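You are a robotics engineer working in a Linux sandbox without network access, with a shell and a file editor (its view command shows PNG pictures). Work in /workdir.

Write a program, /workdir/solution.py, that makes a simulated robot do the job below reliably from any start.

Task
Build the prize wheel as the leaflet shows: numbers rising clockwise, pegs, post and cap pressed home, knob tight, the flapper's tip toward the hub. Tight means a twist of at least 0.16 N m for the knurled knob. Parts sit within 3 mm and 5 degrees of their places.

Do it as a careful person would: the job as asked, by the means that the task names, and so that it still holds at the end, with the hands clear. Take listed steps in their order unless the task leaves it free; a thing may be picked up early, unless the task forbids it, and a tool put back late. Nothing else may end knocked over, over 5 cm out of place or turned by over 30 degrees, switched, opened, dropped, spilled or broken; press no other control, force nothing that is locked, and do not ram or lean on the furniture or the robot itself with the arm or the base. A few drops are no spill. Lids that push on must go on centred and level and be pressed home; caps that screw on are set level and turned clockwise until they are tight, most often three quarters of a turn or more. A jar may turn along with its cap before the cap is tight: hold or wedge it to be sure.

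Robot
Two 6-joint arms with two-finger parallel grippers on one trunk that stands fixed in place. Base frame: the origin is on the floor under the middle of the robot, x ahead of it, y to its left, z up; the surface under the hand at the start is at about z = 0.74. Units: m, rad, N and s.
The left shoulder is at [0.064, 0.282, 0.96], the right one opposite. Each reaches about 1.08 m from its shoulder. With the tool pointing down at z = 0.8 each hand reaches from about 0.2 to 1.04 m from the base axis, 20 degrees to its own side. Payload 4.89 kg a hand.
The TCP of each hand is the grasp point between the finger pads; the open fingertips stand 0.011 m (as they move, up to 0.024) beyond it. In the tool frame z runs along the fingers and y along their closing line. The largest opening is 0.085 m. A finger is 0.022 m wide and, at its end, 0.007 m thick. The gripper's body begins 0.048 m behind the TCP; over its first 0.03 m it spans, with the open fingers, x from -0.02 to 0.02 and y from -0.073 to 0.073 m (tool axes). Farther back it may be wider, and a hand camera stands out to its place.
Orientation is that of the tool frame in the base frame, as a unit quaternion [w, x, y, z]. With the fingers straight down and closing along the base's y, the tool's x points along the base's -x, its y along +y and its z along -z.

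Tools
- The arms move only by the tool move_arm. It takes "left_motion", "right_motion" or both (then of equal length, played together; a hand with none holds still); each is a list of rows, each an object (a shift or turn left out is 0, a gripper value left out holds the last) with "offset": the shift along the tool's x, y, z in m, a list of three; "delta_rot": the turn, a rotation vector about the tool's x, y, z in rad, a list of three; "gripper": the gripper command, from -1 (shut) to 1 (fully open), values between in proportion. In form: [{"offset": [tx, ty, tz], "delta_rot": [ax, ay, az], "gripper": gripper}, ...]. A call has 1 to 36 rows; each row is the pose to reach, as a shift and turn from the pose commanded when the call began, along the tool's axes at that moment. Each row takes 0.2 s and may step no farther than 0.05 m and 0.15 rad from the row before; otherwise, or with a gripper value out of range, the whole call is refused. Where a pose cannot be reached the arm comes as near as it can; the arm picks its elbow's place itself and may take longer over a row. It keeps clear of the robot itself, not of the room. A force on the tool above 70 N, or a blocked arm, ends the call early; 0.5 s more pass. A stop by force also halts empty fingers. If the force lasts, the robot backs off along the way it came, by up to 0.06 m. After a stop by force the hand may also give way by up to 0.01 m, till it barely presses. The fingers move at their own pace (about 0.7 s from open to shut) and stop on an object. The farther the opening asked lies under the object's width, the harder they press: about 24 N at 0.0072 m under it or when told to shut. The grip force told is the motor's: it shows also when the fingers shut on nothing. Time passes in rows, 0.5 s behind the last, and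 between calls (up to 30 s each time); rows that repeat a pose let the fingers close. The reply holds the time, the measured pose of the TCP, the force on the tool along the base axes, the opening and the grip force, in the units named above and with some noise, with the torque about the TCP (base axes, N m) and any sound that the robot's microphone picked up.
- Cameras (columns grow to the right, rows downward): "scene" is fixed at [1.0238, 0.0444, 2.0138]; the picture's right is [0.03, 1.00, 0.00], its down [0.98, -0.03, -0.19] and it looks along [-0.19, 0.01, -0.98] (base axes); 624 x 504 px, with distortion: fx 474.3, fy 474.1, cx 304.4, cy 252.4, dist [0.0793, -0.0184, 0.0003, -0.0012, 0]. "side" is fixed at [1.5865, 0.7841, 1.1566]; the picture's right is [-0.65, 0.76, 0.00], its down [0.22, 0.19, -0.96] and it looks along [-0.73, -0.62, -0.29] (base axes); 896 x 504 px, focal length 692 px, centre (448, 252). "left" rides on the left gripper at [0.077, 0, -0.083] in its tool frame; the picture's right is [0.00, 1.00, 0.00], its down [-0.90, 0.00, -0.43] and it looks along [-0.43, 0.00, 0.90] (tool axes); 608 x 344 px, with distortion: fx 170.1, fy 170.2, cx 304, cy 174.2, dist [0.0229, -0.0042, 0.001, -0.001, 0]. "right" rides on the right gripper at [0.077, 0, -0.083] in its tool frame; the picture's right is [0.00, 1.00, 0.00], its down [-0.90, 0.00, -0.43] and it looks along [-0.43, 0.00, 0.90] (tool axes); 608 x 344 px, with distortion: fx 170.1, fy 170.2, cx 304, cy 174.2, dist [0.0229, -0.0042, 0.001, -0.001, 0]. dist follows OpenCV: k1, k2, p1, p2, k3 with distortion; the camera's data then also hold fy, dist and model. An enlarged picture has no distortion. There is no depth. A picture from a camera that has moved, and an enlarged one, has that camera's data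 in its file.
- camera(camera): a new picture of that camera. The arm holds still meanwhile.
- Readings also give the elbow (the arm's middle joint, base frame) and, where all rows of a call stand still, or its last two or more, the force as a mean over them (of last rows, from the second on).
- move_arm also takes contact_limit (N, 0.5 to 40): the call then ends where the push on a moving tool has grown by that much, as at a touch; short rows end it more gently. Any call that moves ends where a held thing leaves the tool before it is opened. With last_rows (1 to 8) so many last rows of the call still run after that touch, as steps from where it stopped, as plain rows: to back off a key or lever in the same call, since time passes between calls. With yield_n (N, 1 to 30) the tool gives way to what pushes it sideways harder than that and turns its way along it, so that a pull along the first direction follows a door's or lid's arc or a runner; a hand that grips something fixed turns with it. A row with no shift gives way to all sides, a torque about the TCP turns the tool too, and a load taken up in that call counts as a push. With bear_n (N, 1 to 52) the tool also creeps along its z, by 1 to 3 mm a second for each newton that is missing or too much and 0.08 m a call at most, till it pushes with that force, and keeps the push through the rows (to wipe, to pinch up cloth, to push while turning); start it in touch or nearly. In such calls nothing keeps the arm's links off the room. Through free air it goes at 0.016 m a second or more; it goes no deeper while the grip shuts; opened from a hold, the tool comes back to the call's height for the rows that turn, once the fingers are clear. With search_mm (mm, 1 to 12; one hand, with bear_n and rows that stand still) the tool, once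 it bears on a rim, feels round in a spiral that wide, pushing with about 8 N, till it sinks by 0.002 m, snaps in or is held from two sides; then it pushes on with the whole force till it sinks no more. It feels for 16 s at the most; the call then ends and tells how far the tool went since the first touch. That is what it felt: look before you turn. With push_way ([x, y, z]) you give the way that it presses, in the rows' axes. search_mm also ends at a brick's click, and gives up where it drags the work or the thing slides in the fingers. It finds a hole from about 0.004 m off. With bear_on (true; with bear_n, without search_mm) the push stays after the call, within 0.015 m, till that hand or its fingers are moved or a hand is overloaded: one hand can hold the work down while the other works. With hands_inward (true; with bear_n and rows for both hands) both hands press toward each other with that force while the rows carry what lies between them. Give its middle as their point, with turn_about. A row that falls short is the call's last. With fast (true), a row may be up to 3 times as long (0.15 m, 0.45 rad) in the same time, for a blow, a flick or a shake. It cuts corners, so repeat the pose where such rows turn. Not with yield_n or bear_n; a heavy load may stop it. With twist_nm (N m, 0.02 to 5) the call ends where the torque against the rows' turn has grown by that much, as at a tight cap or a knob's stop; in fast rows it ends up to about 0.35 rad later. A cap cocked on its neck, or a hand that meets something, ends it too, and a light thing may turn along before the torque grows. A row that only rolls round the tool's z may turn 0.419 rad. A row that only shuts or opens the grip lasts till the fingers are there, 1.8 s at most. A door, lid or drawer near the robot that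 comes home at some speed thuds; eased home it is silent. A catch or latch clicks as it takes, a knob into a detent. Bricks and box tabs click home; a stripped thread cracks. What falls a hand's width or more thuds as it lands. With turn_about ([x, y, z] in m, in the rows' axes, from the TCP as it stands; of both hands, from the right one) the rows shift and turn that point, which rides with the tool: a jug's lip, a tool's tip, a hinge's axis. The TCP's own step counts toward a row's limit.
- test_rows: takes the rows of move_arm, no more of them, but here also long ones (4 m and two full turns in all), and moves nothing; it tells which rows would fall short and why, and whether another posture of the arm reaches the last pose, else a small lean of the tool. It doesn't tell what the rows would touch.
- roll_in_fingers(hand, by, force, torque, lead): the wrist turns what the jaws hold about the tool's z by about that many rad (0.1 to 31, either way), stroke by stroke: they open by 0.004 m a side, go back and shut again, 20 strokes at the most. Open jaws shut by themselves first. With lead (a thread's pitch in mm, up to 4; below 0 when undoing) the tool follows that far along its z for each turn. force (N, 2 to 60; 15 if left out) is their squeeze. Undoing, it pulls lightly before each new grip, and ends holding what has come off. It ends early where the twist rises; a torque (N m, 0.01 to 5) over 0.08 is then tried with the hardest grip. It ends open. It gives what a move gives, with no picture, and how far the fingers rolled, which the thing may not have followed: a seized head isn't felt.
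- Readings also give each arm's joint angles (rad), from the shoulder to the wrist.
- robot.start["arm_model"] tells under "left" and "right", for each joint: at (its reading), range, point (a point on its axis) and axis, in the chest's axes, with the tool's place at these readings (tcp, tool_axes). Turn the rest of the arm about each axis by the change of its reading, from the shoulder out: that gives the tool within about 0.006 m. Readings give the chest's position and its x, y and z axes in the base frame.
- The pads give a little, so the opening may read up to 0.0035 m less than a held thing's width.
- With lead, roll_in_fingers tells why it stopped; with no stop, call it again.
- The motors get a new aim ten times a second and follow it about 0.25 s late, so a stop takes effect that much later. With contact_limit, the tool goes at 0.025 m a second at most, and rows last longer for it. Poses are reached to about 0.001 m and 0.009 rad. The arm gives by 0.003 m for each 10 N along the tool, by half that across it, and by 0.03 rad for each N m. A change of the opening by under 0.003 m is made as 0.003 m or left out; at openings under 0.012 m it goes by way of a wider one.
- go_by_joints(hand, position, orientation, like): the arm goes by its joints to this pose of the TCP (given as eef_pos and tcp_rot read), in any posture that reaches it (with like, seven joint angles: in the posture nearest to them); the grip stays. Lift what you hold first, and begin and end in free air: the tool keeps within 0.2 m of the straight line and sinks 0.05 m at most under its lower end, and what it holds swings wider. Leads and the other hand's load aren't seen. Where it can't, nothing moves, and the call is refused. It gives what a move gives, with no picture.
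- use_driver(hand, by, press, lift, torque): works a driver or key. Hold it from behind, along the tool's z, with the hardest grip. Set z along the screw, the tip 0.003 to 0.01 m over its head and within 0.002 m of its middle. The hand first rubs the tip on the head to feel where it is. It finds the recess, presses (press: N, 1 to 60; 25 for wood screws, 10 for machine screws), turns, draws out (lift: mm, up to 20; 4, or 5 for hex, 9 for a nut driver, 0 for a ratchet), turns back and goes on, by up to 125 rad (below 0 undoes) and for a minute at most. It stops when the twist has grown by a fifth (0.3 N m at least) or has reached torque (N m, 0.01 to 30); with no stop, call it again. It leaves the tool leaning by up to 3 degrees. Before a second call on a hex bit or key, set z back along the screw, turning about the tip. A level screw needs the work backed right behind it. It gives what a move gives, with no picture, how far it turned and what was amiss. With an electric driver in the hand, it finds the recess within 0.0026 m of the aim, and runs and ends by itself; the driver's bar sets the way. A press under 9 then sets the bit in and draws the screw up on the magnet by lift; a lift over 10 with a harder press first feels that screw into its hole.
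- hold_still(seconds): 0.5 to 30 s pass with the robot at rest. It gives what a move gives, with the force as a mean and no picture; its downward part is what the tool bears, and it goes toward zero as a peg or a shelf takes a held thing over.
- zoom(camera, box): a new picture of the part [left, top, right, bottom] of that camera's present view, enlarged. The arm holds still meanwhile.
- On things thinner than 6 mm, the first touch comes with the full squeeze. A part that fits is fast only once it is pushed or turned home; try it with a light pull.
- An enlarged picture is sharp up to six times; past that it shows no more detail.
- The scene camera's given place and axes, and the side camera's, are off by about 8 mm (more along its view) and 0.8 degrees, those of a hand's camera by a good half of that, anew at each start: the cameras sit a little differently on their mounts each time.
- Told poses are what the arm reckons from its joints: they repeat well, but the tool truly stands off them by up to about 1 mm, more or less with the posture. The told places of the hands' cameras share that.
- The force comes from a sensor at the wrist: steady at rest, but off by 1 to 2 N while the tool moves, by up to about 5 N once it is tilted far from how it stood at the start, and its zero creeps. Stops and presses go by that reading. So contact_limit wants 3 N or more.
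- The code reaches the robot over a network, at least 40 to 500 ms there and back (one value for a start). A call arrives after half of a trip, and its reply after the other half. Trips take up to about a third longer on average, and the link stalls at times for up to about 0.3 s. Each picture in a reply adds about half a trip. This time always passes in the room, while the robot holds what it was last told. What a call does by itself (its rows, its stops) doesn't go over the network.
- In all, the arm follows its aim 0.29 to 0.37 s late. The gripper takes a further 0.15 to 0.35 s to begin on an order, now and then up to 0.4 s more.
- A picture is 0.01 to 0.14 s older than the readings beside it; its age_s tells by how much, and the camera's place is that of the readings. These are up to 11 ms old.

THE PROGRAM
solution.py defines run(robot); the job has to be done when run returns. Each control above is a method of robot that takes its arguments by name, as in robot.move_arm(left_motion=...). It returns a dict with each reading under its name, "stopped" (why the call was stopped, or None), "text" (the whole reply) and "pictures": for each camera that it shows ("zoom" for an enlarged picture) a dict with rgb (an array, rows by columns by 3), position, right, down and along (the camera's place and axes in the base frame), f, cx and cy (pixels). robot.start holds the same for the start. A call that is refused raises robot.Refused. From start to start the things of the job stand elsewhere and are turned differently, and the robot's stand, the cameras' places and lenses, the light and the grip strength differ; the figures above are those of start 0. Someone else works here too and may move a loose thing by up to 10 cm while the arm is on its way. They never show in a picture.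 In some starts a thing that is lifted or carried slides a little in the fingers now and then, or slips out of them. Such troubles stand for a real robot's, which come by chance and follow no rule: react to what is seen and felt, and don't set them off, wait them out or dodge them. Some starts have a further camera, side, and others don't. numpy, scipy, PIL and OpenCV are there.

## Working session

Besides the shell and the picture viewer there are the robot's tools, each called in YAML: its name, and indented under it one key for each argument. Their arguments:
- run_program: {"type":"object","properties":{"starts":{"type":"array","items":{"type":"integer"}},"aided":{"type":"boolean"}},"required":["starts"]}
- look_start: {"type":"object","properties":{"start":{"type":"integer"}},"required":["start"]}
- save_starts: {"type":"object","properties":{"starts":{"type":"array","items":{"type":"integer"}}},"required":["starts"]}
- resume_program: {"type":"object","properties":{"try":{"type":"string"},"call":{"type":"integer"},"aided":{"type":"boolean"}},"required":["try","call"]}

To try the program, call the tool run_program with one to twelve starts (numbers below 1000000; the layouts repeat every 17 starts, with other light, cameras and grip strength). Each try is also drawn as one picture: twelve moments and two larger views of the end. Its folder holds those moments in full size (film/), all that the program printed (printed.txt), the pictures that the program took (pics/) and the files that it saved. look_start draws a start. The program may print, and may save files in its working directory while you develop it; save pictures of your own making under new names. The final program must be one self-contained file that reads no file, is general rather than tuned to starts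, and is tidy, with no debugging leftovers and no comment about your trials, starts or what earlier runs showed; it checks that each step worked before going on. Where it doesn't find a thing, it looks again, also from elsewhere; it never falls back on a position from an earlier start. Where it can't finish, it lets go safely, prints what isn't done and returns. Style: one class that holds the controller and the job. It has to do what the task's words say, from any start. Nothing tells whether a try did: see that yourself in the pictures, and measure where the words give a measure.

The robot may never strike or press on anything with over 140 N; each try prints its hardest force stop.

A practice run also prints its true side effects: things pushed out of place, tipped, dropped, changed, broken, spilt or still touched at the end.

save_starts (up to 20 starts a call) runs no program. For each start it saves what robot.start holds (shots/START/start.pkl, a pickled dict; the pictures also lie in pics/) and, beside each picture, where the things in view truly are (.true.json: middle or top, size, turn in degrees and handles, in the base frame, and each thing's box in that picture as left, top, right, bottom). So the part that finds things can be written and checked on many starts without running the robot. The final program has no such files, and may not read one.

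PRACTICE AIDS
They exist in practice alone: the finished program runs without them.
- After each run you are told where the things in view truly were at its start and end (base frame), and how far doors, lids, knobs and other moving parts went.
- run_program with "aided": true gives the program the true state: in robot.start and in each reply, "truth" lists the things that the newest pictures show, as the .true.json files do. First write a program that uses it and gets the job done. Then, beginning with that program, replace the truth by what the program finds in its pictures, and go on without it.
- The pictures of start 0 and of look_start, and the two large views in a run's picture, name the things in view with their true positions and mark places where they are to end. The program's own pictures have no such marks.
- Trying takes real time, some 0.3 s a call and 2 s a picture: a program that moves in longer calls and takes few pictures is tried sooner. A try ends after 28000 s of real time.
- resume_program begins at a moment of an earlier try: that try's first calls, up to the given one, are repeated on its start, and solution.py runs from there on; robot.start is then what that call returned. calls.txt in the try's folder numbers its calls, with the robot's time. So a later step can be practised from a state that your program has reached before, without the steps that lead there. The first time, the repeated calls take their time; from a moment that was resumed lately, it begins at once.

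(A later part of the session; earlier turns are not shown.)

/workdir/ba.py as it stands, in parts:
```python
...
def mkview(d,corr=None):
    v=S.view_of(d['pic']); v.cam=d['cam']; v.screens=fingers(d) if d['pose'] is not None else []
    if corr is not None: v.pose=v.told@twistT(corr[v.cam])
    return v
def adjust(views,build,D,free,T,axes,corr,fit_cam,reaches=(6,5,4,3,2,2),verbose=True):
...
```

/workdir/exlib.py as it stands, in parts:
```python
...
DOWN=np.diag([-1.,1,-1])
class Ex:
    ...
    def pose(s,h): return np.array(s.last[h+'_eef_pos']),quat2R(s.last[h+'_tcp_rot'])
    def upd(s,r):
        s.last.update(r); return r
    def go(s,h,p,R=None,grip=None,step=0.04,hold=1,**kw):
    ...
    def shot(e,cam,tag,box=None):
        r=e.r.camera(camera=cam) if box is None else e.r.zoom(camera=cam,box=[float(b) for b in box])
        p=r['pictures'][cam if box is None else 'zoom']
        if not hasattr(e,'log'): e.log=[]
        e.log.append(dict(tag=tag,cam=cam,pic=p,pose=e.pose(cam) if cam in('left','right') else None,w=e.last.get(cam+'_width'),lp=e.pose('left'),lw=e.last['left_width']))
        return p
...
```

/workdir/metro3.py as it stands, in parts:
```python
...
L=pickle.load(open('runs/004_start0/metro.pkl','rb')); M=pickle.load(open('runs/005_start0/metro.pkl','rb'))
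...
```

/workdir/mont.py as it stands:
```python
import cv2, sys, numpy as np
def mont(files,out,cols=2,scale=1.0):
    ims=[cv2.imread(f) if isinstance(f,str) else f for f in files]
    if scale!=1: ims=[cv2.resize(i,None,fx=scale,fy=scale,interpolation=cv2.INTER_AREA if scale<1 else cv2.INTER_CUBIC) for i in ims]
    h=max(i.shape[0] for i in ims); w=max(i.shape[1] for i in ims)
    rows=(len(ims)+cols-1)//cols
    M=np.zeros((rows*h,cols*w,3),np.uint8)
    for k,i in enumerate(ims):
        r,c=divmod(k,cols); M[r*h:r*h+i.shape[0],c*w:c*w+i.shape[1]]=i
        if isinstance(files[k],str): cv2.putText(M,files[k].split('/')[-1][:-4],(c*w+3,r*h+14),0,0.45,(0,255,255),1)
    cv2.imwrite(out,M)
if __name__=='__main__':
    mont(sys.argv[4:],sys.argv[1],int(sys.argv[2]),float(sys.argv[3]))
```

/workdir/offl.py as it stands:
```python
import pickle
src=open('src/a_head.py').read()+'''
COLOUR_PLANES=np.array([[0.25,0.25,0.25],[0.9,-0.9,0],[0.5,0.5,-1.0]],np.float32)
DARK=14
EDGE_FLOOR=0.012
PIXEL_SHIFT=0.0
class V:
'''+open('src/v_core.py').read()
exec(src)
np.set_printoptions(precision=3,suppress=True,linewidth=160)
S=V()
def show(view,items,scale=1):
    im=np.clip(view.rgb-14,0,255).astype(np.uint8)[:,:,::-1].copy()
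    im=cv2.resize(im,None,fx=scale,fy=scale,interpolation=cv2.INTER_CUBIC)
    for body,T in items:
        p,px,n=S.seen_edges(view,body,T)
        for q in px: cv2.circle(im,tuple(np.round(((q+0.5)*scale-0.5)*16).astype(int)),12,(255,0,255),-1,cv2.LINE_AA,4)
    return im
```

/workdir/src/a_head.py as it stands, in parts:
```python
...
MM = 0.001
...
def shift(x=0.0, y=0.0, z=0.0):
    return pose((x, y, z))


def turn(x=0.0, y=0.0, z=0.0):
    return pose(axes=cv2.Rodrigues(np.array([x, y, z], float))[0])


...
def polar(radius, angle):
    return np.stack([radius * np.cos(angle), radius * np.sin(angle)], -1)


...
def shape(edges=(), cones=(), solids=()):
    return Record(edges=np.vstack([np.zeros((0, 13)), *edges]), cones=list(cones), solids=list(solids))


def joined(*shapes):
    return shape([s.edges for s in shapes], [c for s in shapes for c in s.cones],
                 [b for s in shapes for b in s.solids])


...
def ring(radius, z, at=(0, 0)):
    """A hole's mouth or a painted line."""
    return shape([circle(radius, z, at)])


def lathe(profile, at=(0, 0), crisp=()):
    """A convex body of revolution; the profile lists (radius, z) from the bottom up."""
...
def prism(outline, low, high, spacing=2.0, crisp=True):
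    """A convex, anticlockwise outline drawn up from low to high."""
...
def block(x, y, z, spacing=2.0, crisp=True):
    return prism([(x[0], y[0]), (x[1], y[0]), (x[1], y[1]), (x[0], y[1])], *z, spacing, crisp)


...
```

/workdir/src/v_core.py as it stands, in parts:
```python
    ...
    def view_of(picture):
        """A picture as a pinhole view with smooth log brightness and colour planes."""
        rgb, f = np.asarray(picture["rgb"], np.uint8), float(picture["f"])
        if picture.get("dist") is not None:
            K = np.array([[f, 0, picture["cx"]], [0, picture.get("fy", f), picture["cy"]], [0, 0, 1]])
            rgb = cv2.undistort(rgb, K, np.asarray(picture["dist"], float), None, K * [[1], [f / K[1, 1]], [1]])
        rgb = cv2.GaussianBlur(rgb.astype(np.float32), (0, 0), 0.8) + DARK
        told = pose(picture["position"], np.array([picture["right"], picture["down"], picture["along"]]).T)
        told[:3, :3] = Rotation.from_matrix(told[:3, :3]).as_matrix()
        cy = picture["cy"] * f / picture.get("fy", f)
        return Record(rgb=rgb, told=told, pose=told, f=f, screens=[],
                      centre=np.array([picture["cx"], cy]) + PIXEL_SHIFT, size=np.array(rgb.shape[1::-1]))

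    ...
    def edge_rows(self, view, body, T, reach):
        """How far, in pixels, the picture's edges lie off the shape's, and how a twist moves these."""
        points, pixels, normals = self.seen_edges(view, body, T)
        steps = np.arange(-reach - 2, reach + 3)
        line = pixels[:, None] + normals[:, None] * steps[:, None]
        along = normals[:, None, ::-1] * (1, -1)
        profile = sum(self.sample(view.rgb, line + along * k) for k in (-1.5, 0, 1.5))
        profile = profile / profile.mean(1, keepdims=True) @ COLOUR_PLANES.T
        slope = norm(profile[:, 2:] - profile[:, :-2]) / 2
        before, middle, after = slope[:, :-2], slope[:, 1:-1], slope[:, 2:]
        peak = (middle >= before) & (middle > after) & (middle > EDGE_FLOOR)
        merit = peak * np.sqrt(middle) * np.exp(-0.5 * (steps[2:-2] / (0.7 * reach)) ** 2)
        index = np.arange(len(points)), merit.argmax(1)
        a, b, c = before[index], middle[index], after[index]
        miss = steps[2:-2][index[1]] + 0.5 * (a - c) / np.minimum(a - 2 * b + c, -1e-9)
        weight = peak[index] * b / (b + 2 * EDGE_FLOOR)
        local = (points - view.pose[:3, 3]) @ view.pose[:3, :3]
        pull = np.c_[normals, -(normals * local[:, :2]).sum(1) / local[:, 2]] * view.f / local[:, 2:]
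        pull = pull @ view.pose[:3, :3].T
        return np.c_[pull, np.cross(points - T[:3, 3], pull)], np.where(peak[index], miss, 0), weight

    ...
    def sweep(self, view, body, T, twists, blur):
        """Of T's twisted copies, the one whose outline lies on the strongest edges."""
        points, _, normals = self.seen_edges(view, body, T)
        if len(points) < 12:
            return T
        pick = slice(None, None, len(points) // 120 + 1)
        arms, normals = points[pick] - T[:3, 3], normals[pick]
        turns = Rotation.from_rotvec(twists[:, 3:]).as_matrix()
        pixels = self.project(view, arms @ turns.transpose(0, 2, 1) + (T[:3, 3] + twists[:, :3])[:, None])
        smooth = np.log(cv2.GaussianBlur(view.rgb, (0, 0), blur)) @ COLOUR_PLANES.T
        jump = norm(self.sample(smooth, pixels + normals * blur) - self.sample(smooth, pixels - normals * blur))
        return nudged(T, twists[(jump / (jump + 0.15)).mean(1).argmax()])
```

```bash
cd /workdir; sed -i 's/PIXEL_SHIFT=0.0/PIXEL_SHIFT=-0.5/' offl.py; cat > metro6.py <<'EOF'
from ba import *
from metro3 import base,D,L,M
import sys
D={**D,'h':11,'hb':21.2,'ha':11,'w':17.4,'ht':82.5,'R':94.8,'rb':17.75,'L':142}
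corr={'left':np.array([2.5,0.5,2.4,-2.7,1.15,-2.5])*MM,'right':np.array([-5.4,1,3,-2,-4,-1])*MM}
views=[mkview(d) for d in M if d['tag'] in('base2',)]
T=shift(0.7393,-0.0392,0.74)@turn(z=1.58)
_,T,corr=adjust(views,base,D,[],T,[0,1,2,5],corr,True,(12,8,6,4,3,3,2,2,2))
pickle.dump(corr,open('corr0.pkl','wb'))
def seg(d):
    a=np.pi/6; g=d['g']
    # inner flat at x=ri, arc radius R, sides parallel to the ribs at distance g
    t=np.arcsin(g/d['R']); arc=polar(d['R'],np.linspace(-a+t,a-t,13))
    yi=d['ri']*np.tan(a)-g/np.cos(a)
    return prism(np.vstack([arc,[(d['ri'],yi),(d['ri'],-yi)]])-(73,0),0,d['h'])
def flap(d):
    return joined(lathe([(d['r'],0),(d['r'],d['h']-0.6),(d['r']-0.6,d['h'])]),ring(d['rh'],d['h']),prism([(5,-d['w0']),(d['L'],-d['w1']),(d['L'],d['w1']),(5,d['w0'])],0,d['h2'],1.3,False))
def knob(d): return lathe([(d['r0'],0),(d['r'],1),(d['r'],d['h1']),(d['r2'],d['h2']),(d['r2']*0.5,d['h3'])])
def bearing(d): return joined(lathe([(d['r']-0.6,0),(d['r'],0.6),(d['r'],d['h']-0.8),(d['r']-0.8,d['h'])]),ring(d['rh'],d['h']))
def cap(d): return lathe([(d['r'],0),(d['r'],d['h1']),(d['r']*0.45,d['h2'])])
def peg(d): return joined(lathe([(d['rp']-1.2,0),(d['rp'],1.5),(d['rp'],d['lp'])]),lathe([(d['r'],d['lp']),(d['r'],d['l']-1.7),(d['r']-1.3,d['l'])]))
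def cover(d): return joined(lathe([(d['r'],0),(d['r'],d['h']-0.6),(d['r']-0.6,d['h'])]),ring(d['r1'],d['h']),ring(d['r2'],d['h']),lathe([(d['rb'],d['h']),(d['rb'],d['hb']-0.8),(d['rb']-0.8,d['hb'])]),ring(d['rh'],d['hb']))
def wheel(d):
    holes=[ring(d['rp'],d['h'],polar(d['Rp'],k*np.pi/3)) for k in range(6)]
    return joined(lathe([(d['r'],0),(d['r'],d['h'])],crisp=(1,)),lathe([(d['rb'],d['h']),(d['rb'],d['hb']-0.8),(d['rb']-0.8,d['hb'])]),ring(d['rh'],d['hb']),*holes,ring(d['r1'],d['hr']),ring(d['r2'],d['hr']))
def post(d): return joined(lathe([(d['r'],d['z0']),(d['r'],d['z1'])],crisp=(1,)),lathe([(d['rp'],d['z1']),(d['rp'],d['z2']-2),(d['rp']-1.5,d['z2'])]))
def rack(d): return joined(block((-d['l'],d['l']),(-d['w'],d['w']),(0,d['h'])),*[ring(d['rh'],d['h'],(d['x0']+k*d['p'],0)) for k in range(6)])
Z=0.7402
jobs={'red':(seg,dict(g=2,R=99.5,ri=46.5,h=12),shift(0.587,0.289,Z)@turn(z=np.radians(-137+90)),[0,1,5]),
'orange':(seg,dict(g=2,R=99.5,ri=46.5,h=12),shift(0.903,0.281,Z)@turn(z=np.radians(-147+90)),[0,1,5]),
'flapper':(flap,dict(r=10.5,h=10,h2=10,rh=3.5,w0=7.5,w1=1,L=40),shift(0.706,0.197,Z)@turn(z=np.radians(40+180))@shift(-0.0145),[0,1,5]),
'knob':(knob,dict(r0=15,r=16,h1=13,r2=13.5,h2=17,h3=19),shift(0.634,0.195,Z),[0,1]),
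'bearing':(bearing,dict(r=24,h=10,rh=6),shift(0.986,0.152,Z),[0,1]),
'cap':(cap,dict(r=9,h1=15,h2=19),shift(0.935,0.045,Z),[0,1]),
'peg':(peg,dict(rp=3,lp=10,r=5,l=36),shift(0.805,-0.167,Z+0.005)@turn(z=np.radians(94))@turn(y=np.pi/2)@shift(z=-0.018),[0,1,5]),
'cover':(cover,dict(r=55,h=4,r1=47,r2=50,rb=20,hb=16,rh=5.5),shift(0.48,-0.439,Z),[0,1]),
'wheel':(wheel,dict(r=118,h=10,rb=20,hb=24,rh=6,rp=3,Rp=110,r1=100.5,r2=103,hr=14),shift(0.892,-0.356,Z)@turn(z=np.radians(-171+30)),[0,1,5]),
'post':(post,dict(r=8,z0=16,z1=52,rp=3,z2=68),shift(0.574,0.022,Z),[0,1]),
'rack':(rack,dict(l=130,w=14,h=15,rh=3.2,x0=-111,p=36),shift(0.574,-0.088,Z)@turn(z=np.pi/2),[0,1,5]),
}
ims=[]
for tag,(f,d,T,axes) in jobs.items():
    if len(sys.argv)>1 and tag not in sys.argv[1:]: continue
    views=[mkview(x,corr) for x in L+M if x['tag']==tag and 'dist' not in x['pic']]
    if tag=='wheel': views=views[:3]
    if tag=='rack': views=[mkview(x,corr) for x in L if x['tag'] in(tag,'post')]+[mkview(L[4],corr)]
    span=14 if tag not in('knob','cap') else 24
    g=np.array([[x,y,0,0,0,a] for x in np.arange(-span,span+1,1)*MM for y in np.arange(-span,span+1,1)*MM for a in ((np.arange(-.54,.55,.03) if tag=='wheel' else np.arange(-.06,.07,.03)) if 5 in axes else [0])])
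    T=S.sweep(views[0],f(d),T,g,4)
    print(tag); d,T,_=adjust(views,f,d,list(d),T,axes,corr,False,(10,8,6,4,3,3,2,2))
    ims+=[show(views[k],[(f(d),T)]) for k in (0,)]
mont(ims,'view/a.png',3)
EOF
time python3 metro6.py
```

```text
{} [738.45  -39.264 741.413] [0.    0.    1.594] rms 0.41 offs [0.069 0.065 0.057 0.119 0.104 0.062]
{'right': array([-6.034,  1.996,  2.828,  0.59 , -3.973, -2.451])}
red
{'g': 6.72, 'R': 109.47, 'ri': 57.27, 'h': 10.34} [586.162 302.398 740.2  ] [ 0.     0.    -0.785] rms 0.85 offs [0.086 0.102 0.026 0.1   0.086 0.005]
orange
{'g': -1.22, 'R': 93.38, 'ri': 41.25, 'h': 10.69} [912.782 281.667 740.2  ] [ 0.    0.   -0.96] rms 0.86 offs [0.054 0.079 0.021 0.078 0.054 0.007]
flapper
{'r': 10.51, 'h': 8.41, 'h2': 8.48, 'rh': 3.91, 'w0': 8.31, 'w1': 1.09, 'L': 39.75} [716.972 206.934 740.2  ] [-0.    -0.    -2.445] rms 0.37 offs [0.126 0.089 0.035 0.089 0.117 0.06 ]
knob
{'r0': 15.0, 'r': 16.24, 'h1': 10.49, 'r2': 14.43, 'h2': 14.2, 'h3': 19.0} [635.206 200.248 740.2  ] [0. 0. 0.] rms 0.37 offs [0.089 0.06  0.016 0.059 0.087 0.005]
bearing
{'r': 23.78, 'h': 8.07, 'rh': 6.62} [986.697 152.879 740.2  ] [0. 0. 0.] rms 0.53 offs [0.102 0.045 0.068 0.081 0.135 0.036]
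cap
{'r': 8.87, 'h1': 11.4, 'h2': 16.21} [938.993  41.687 740.2  ] [0. 0. 0.] rms 0.19 offs [0.156 0.033 0.029 0.033 0.178 0.074]
peg
{'rp': 2.86, 'lp': 10.03, 'r': 4.82, 'l': 35.97} [ 806.692 -184.428  745.2  ] [-1.261  1.175  1.261] rms 0.29 offs [0.091 0.089 0.027 0.086 0.088 0.019]
cover
{'r': 54.83, 'h': 5.04, 'r1': 46.95, 'r2': 50.06, 'rb': 19.93, 'hb': 15.24, 'rh': 5.61} [ 480.407 -438.576  740.2  ] [0. 0. 0.] rms 0.29 offs [0.097 0.098 0.132 0.15  0.113 0.021]
wheel
{'r': 117.78, 'h': 11.44, 'rb': 18.79, 'hb': 23.73, 'rh': 5.25, 'rp': 2.79, 'Rp': 109.25, 'r1': 98.37, 'r2': 98.91, 'hr': 22.02} [ 892.024 -355.458  740.2  ] [-0.    -0.    -2.461] rms 0.47 offs [0.018 0.05  0.082 0.048 0.038 0.052]
post
{'r': 7.96, 'z0': 14.48, 'z1': 48.71, 'rp': 3.47, 'z2': 67.25} [575.147  15.87  740.2  ] [0. 0. 0.] rms 0.44 offs [0.088 0.1   0.045 0.11  0.104 0.008]
rack
{'l': 133.49, 'w': 14.58, 'h': 14.9, 'rh': 4.09, 'x0': -110.03, 'p': 36.16} [579.976 -95.755 740.2  ] [0.    0.    1.617] rms 0.91 offs [0.193 0.285 0.027 0.342 0.218 0.091]
real	0m4.959s
user	0m6.470s
sys	0m0.407s
```

View /workdir/view/a.png

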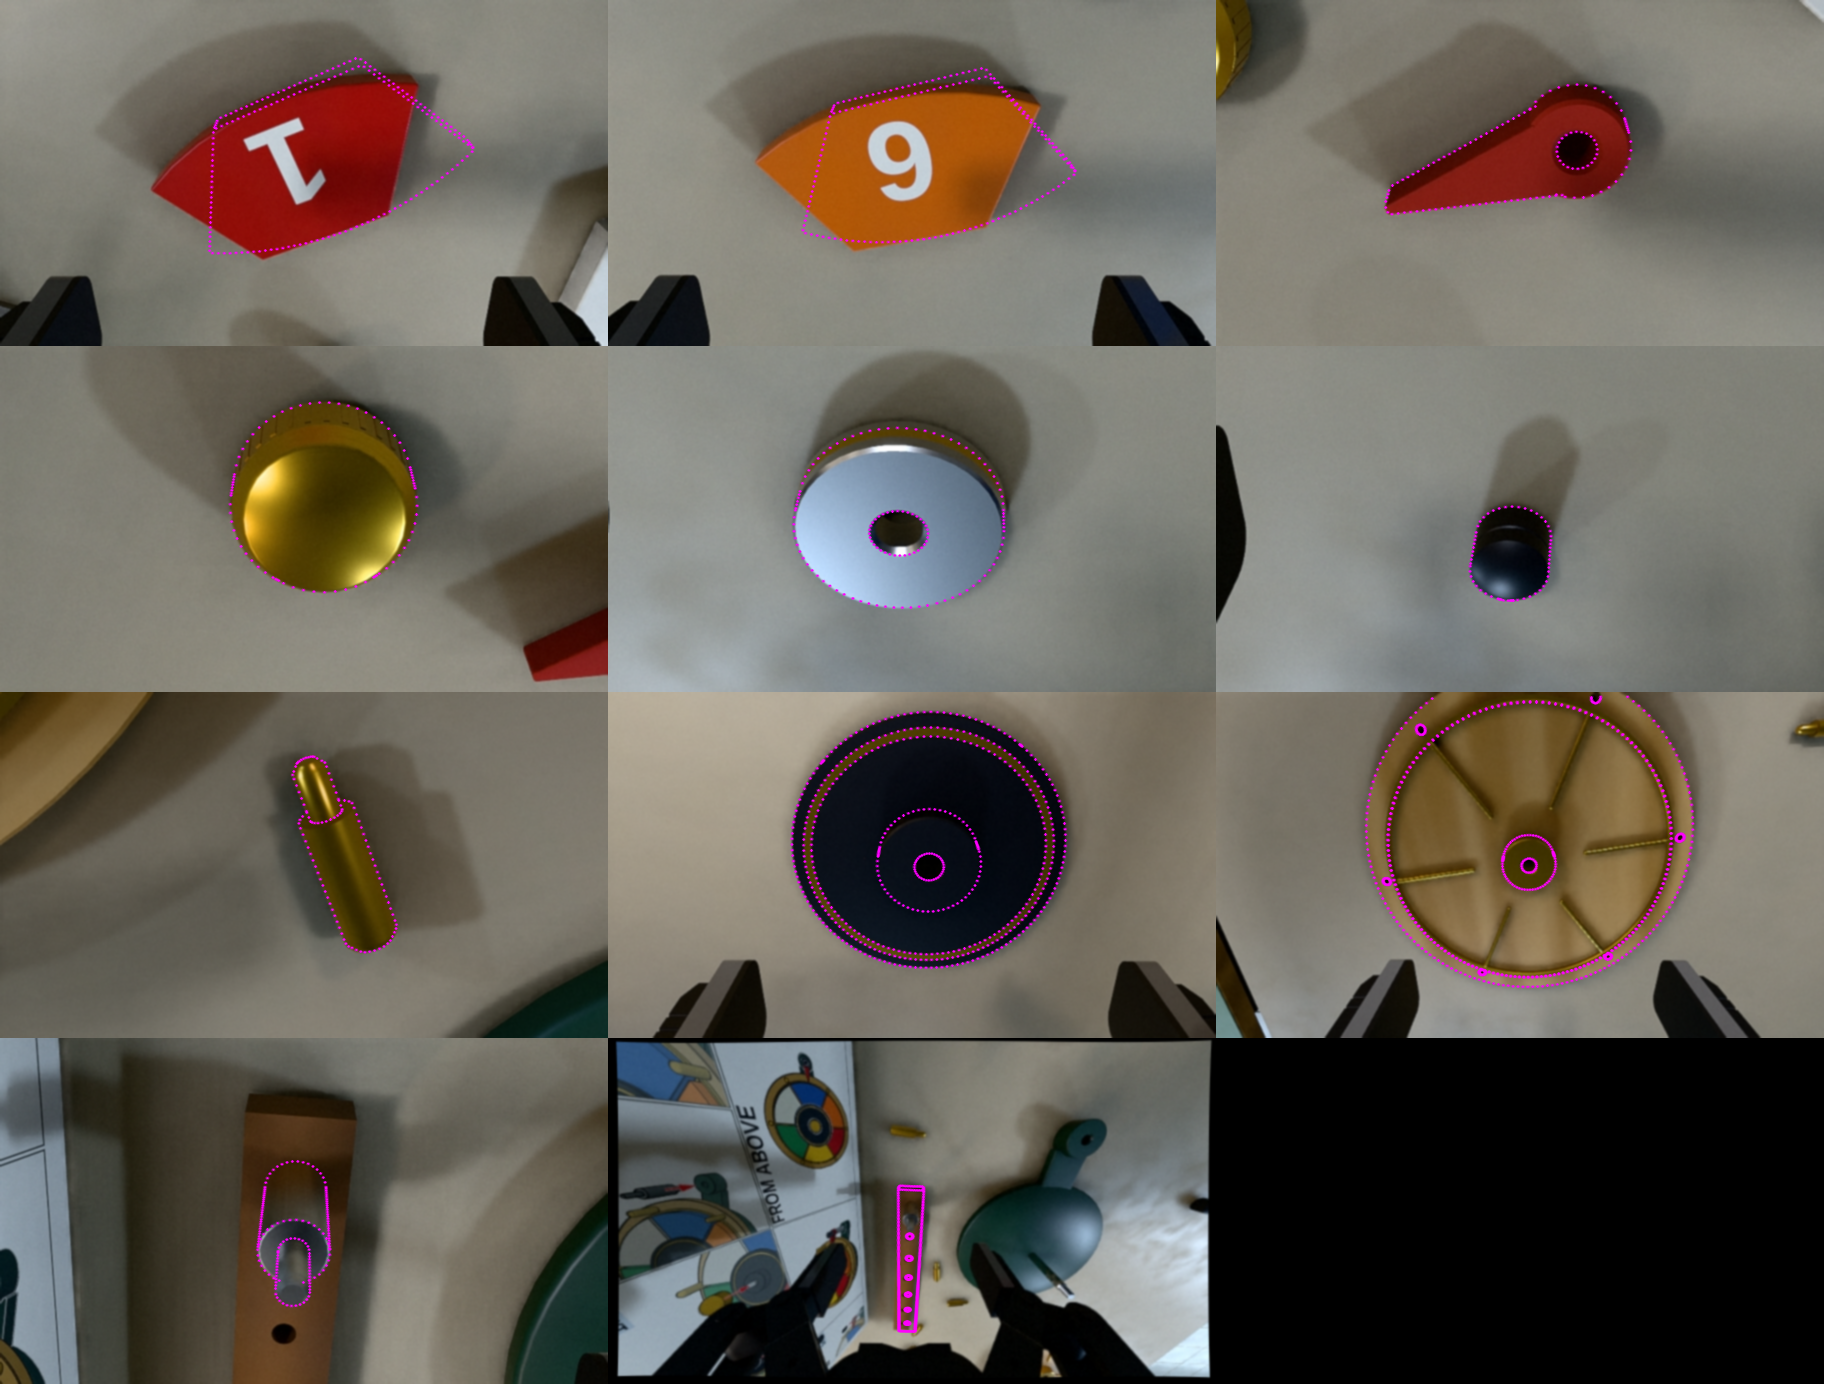

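```bash
cd /workdir; sed -i 's/-137+90/-137-90/; s/-147+90/-147-90/' metro6.py; sed -i 's/rgb = cv2.GaussianBlur(rgb.astype(np.float32), (0, 0), 0.8) + DARK/rgb = cv2.GaussianBlur(((rgb.astype(np.float32) + DARK) \/ 255) ** GAMMA, (0, 0), 0.8)/; s/profile = profile \/ profile.mean(1, keepdims=True) @ COLOUR_PLANES.T/profile = profile \/ profile.mean(1, keepdims=True) @ COLOUR_PLANES.T \/ GAMMA/; s/blur)) @ COLOUR_PLANES.T/blur)) @ COLOUR_PLANES.T \/ GAMMA/' src/v_core.py; sed -i 's/view.rgb-14/view.rgb**(1\/GAMMA)*255-14/; s/^DARK=14/DARK=14\nimport os\nGAMMA=float(os.environ.get("G",2.0))/' offl.py; for g in 1 2.2; do echo G $g; G=$g python3 metro6.py red orange flapper bearing peg cover cap knob| grep -v '^[a-z]'; done
```

```text
G 1
{} [738.45  -39.264 741.413] [0.    0.    1.594] rms 0.41 offs [0.069 0.065 0.058 0.119 0.104 0.062]
{'right': array([-6.034,  1.997,  2.828,  0.59 , -3.973, -2.451])}
{'g': 2.19, 'R': 98.4, 'ri': 46.02, 'h': 10.11} [586.402 289.882 740.2  ] [0.    0.    2.332] rms 0.43 offs [0.077 0.063 0.068 0.07  0.089 0.094]
{'g': 1.98, 'R': 97.92, 'ri': 45.37, 'h': 10.18} [901.813 283.138 740.2  ] [0.   0.   2.15] rms 0.41 offs [0.088 0.126 0.123 0.114 0.067 0.087]
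{'r': 10.51, 'h': 8.41, 'h2': 8.48, 'rh': 3.91, 'w0': 8.31, 'w1': 1.09, 'L': 39.75} [716.972 206.934 740.2  ] [-0.    -0.    -2.445] rms 0.37 offs [0.126 0.089 0.035 0.089 0.117 0.06 ]
{'r0': 15.0, 'r': 16.24, 'h1': 10.49, 'r2': 14.43, 'h2': 14.2, 'h3': 19.0} [635.206 200.248 740.2  ] [0. 0. 0.] rms 0.37 offs [0.089 0.06  0.016 0.059 0.087 0.005]
{'r': 23.78, 'h': 8.07, 'rh': 6.62} [986.697 152.879 740.2  ] [0. 0. 0.] rms 0.53 offs [0.102 0.045 0.068 0.081 0.135 0.036]
{'r': 8.87, 'h1': 11.4, 'h2': 16.21} [938.993  41.687 740.2  ] [0. 0. 0.] rms 0.19 offs [0.156 0.033 0.029 0.033 0.178 0.074]
{'rp': 2.86, 'lp': 10.03, 'r': 4.82, 'l': 35.97} [ 806.692 -184.427  745.2  ] [-1.261  1.175  1.261] rms 0.29 offs [0.091 0.089 0.027 0.086 0.088 0.019]
{'r': 54.83, 'h': 5.04, 'r1': 46.95, 'r2': 50.06, 'rb': 19.94, 'hb': 15.25, 'rh': 5.61} [ 480.408 -438.576  740.2  ] [0. 0. 0.] rms 0.29 offs [0.097 0.097 0.132 0.15  0.113 0.021]
G 2.2
{} [738.435 -39.264 741.488] [0.    0.    1.594] rms 0.40 offs [0.074 0.064 0.068 0.132 0.112 0.082]
{'right': array([-6.   ,  1.931,  3.178,  0.453, -4.137, -2.718])}
{'g': 2.14, 'R': 98.45, 'ri': 45.95, 'h': 10.3} [586.394 289.87  740.2  ] [0.    0.    2.332] rms 0.40 offs [0.077 0.071 0.055 0.08  0.096 0.09 ]
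{'g': 1.81, 'R': 97.71, 'ri': 45.06, 'h': 10.44} [901.657 283.356 740.2  ] [0.   0.   2.15] rms 0.39 offs [0.076 0.119 0.061 0.115 0.055 0.077]
{'r': 10.54, 'h': 8.56, 'h2': 8.59, 'rh': 3.92, 'w0': 8.34, 'w1': 1.12, 'L': 39.79} [716.956 206.935 740.2  ] [-0.    -0.    -2.445] rms 0.38 offs [0.128 0.102 0.033 0.101 0.117 0.065]
{'r0': 15.0, 'r': 16.29, 'h1': 10.65, 'r2': 14.19, 'h2': 14.79, 'h3': 19.0} [635.188 200.243 740.2  ] [0. 0. 0.] rms 0.40 offs [0.091 0.06  0.032 0.059 0.088 0.003]
{'r': 23.88, 'h': 8.03, 'rh': 6.66} [986.675 152.883 740.2  ] [0. 0. 0.] rms 0.50 offs [0.096 0.046 0.066 0.088 0.128 0.034]
{'r': 8.86, 'h1': 12.48, 'h2': 17.27} [938.014  41.922 740.2  ] [0. 0. 0.] rms 0.45 offs [0.276 0.069 0.03  0.064 0.311 0.138]
{'rp': 2.92, 'lp': 10.04, 'r': 4.88, 'l': 36.0} [ 806.667 -184.427  745.2  ] [-1.26   1.175  1.26 ] rms 0.31 offs [0.102 0.085 0.029 0.081 0.096 0.025]
{'r': 54.88, 'h': 4.89, 'r1': 47.12, 'r2': 49.8, 'rb': 19.05, 'hb': 16.14, 'rh': 6.0} [ 480.401 -438.553  740.2  ] [0. 0. 0.] rms 0.30 offs [0.099 0.098 0.132 0.129 0.105 0.012]
```

```bash
cd /workdir; sed -i 's/"G",2.0/"G",1.5/' offl.py; python3 - <<'EOF'
s=open('metro6.py').read()
a=s.index("D={**D"); b=s.index("pickle.dump(corr")
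s=s[:a]+'''D={**D,'h':12,'hb':22,'ha':12,'w':17.4,'ht':83.5,'R':94.9,'rb':17.9,'L':142}
corr={'left':np.array([2.5,0.5,1.6,-2.7,1.15,-2.5])*MM,'right':np.array([-5.4,1,3,-2,-4,-1])*MM}
views=[mkview(d) for d in L+M if d['tag'] in('base','socket','spindle') and 'dist' not in d['pic']]
T=shift(0.7403,-0.0392,0.74)@turn(z=1.57)
D,T,corr=adjust(views,base,D,['w','ha','ht','rt','L'],T,[0,1,5],corr,True,(8,6,4,3,3,2,2,2))
'''+s[b:].replace('Z=0.7402','Z=0.74')
open('metro6.py','w').write(s)
EOF
python3 metro6.py | grep -v '^[a-z]'
```

```text
{'w': 17.37, 'ha': 12.61, 'ht': 83.94, 'rt': 4.2, 'L': 142.13} [740.201 -39.115 740.   ] [0.    0.    1.571] rms 0.48 offs [0.134 0.133 0.087 0.226 0.181 0.073]
{'left': array([ 2.602,  0.856,  1.462, -2.66 ,  0.607, -1.687]), 'right': array([-5.434,  1.794,  2.979,  0.442, -5.783, -2.301])}
{'g': 2.2, 'R': 98.74, 'ri': 46.16, 'h': 10.79} [586.665 289.738 740.   ] [0.    0.    2.331] rms 0.40 offs [0.035 0.061 0.079 0.068 0.059 0.078]
{'g': 1.97, 'R': 98.21, 'ri': 45.49, 'h': 10.9} [902.008 283.018 740.   ] [0.   0.   2.15] rms 0.38 offs [0.095 0.091 0.106 0.083 0.087 0.077]
{'r': 10.57, 'h': 8.75, 'h2': 8.91, 'rh': 3.94, 'w0': 8.32, 'w1': 1.05, 'L': 40.0} [717.142 207.035 740.   ] [-0.    -0.    -2.446] rms 0.37 offs [0.058 0.088 0.012 0.085 0.058 0.05 ]
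{'r0': 15.0, 'r': 16.31, 'h1': 10.97, 'r2': 14.43, 'h2': 14.73, 'h3': 19.0} [635.355 200.334 740.   ] [0. 0. 0.] rms 0.34 offs [0.083 0.027 0.027 0.027 0.084 0.003]
{'r': 23.88, 'h': 8.26, 'rh': 6.68} [987.488 152.684 740.   ] [0. 0. 0.] rms 0.55 offs [0.144 0.057 0.062 0.095 0.176 0.065]
{'r': 8.89, 'h1': 12.56, 'h2': 17.36} [938.912  41.64  740.   ] [0. 0. 0.] rms 0.36 offs [0.174 0.044 0.021 0.043 0.199 0.085]
{'rp': 2.88, 'lp': 10.06, 'r': 4.85, 'l': 36.02} [ 806.741 -184.336  745.   ] [-1.26   1.176  1.26 ] rms 0.29 offs [0.072 0.075 0.033 0.067 0.069 0.018]
{'r': 54.95, 'h': 4.8, 'r1': 47.11, 'r2': 50.03, 'rb': 19.49, 'hb': 15.84, 'rh': 5.93} [ 480.317 -438.436  740.   ] [0. 0. 0.] rms 0.31 offs [0.099 0.078 0.161 0.089 0.1   0.013]
{'r': 117.87, 'h': 11.23, 'rb': 18.83, 'hb': 24.04, 'rh': 5.81, 'rp': 2.88, 'Rp': 109.35, 'r1': 98.45, 'r2': 99.09, 'hr': 21.95} [ 892.109 -355.404  740.   ] [-0.    -0.    -2.462] rms 0.49 offs [0.011 0.032 0.122 0.025 0.031 0.041]
{'r': 7.98, 'z0': 14.93, 'z1': 49.35, 'rp': 3.48, 'z2': 67.91} [575.113  15.717 740.   ] [0. 0. 0.] rms 0.45 offs [0.061 0.088 0.039 0.096 0.087 0.008]
{'l': 132.87, 'w': 14.92, 'h': 16.48, 'rh': 4.35, 'x0': -106.59, 'p': 34.14} [580.766 -96.29  740.   ] [0.    0.    1.621] rms 0.88 offs [0.228 0.178 0.025 0.219 0.259 0.075]
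```

```bash
cd /workdir; cat exlib.py > solution.py; cat >> solution.py <<'EOF'
def run(robot):
    e=Ex(robot)
    for h,y in (('left',0.45),('right',-0.45)):
        p,_=e.pose(h); e.go(h,[p[0],p[1],1.12],DOWN); e.go(h,[0.42,y,1.12],DOWN)
    p=e.shot('scene','full'); H,W=p['rgb'].shape[:2]
    for i in range(3):
        for j in range(3):
            e.shot('scene','tile',[j*0.3*W,i*0.3*H,(j*0.3+0.4)*W,(i*0.3+0.4)*H])
    pickle.dump(e.log,open('survey.pkl','wb'))
    if abs(robot.start['left_eef_pos'][0]-0.6433)<2e-4:
        for k in range(10):
            r=e.upd(robot.move_arm(left_motion=[{'offset':[0.0002,0.0001,0.003*(-1)**k]}])); print('jump',r['left_eef_pos'],r['left_tcp_rot'])
        for k in range(6):
            r=e.upd(robot.move_arm(left_motion=[{'offset':[0.0002,0.0001,0.004*(-1)**k]},{'offset':[0.0002,0.0001,0]}])); print('bob',r['left_eef_pos'],r['left_tcp_rot'])
        for k in range(6):
            r=e.upd(robot.move_arm(left_motion=[{'offset':[0.0,0.0,0.0015*(-1)**k],'delta_rot':[0.002,0,0]}])); print('rot',r['left_eef_pos'],r['left_tcp_rot'])
EOF
```

```text
(no output)
```

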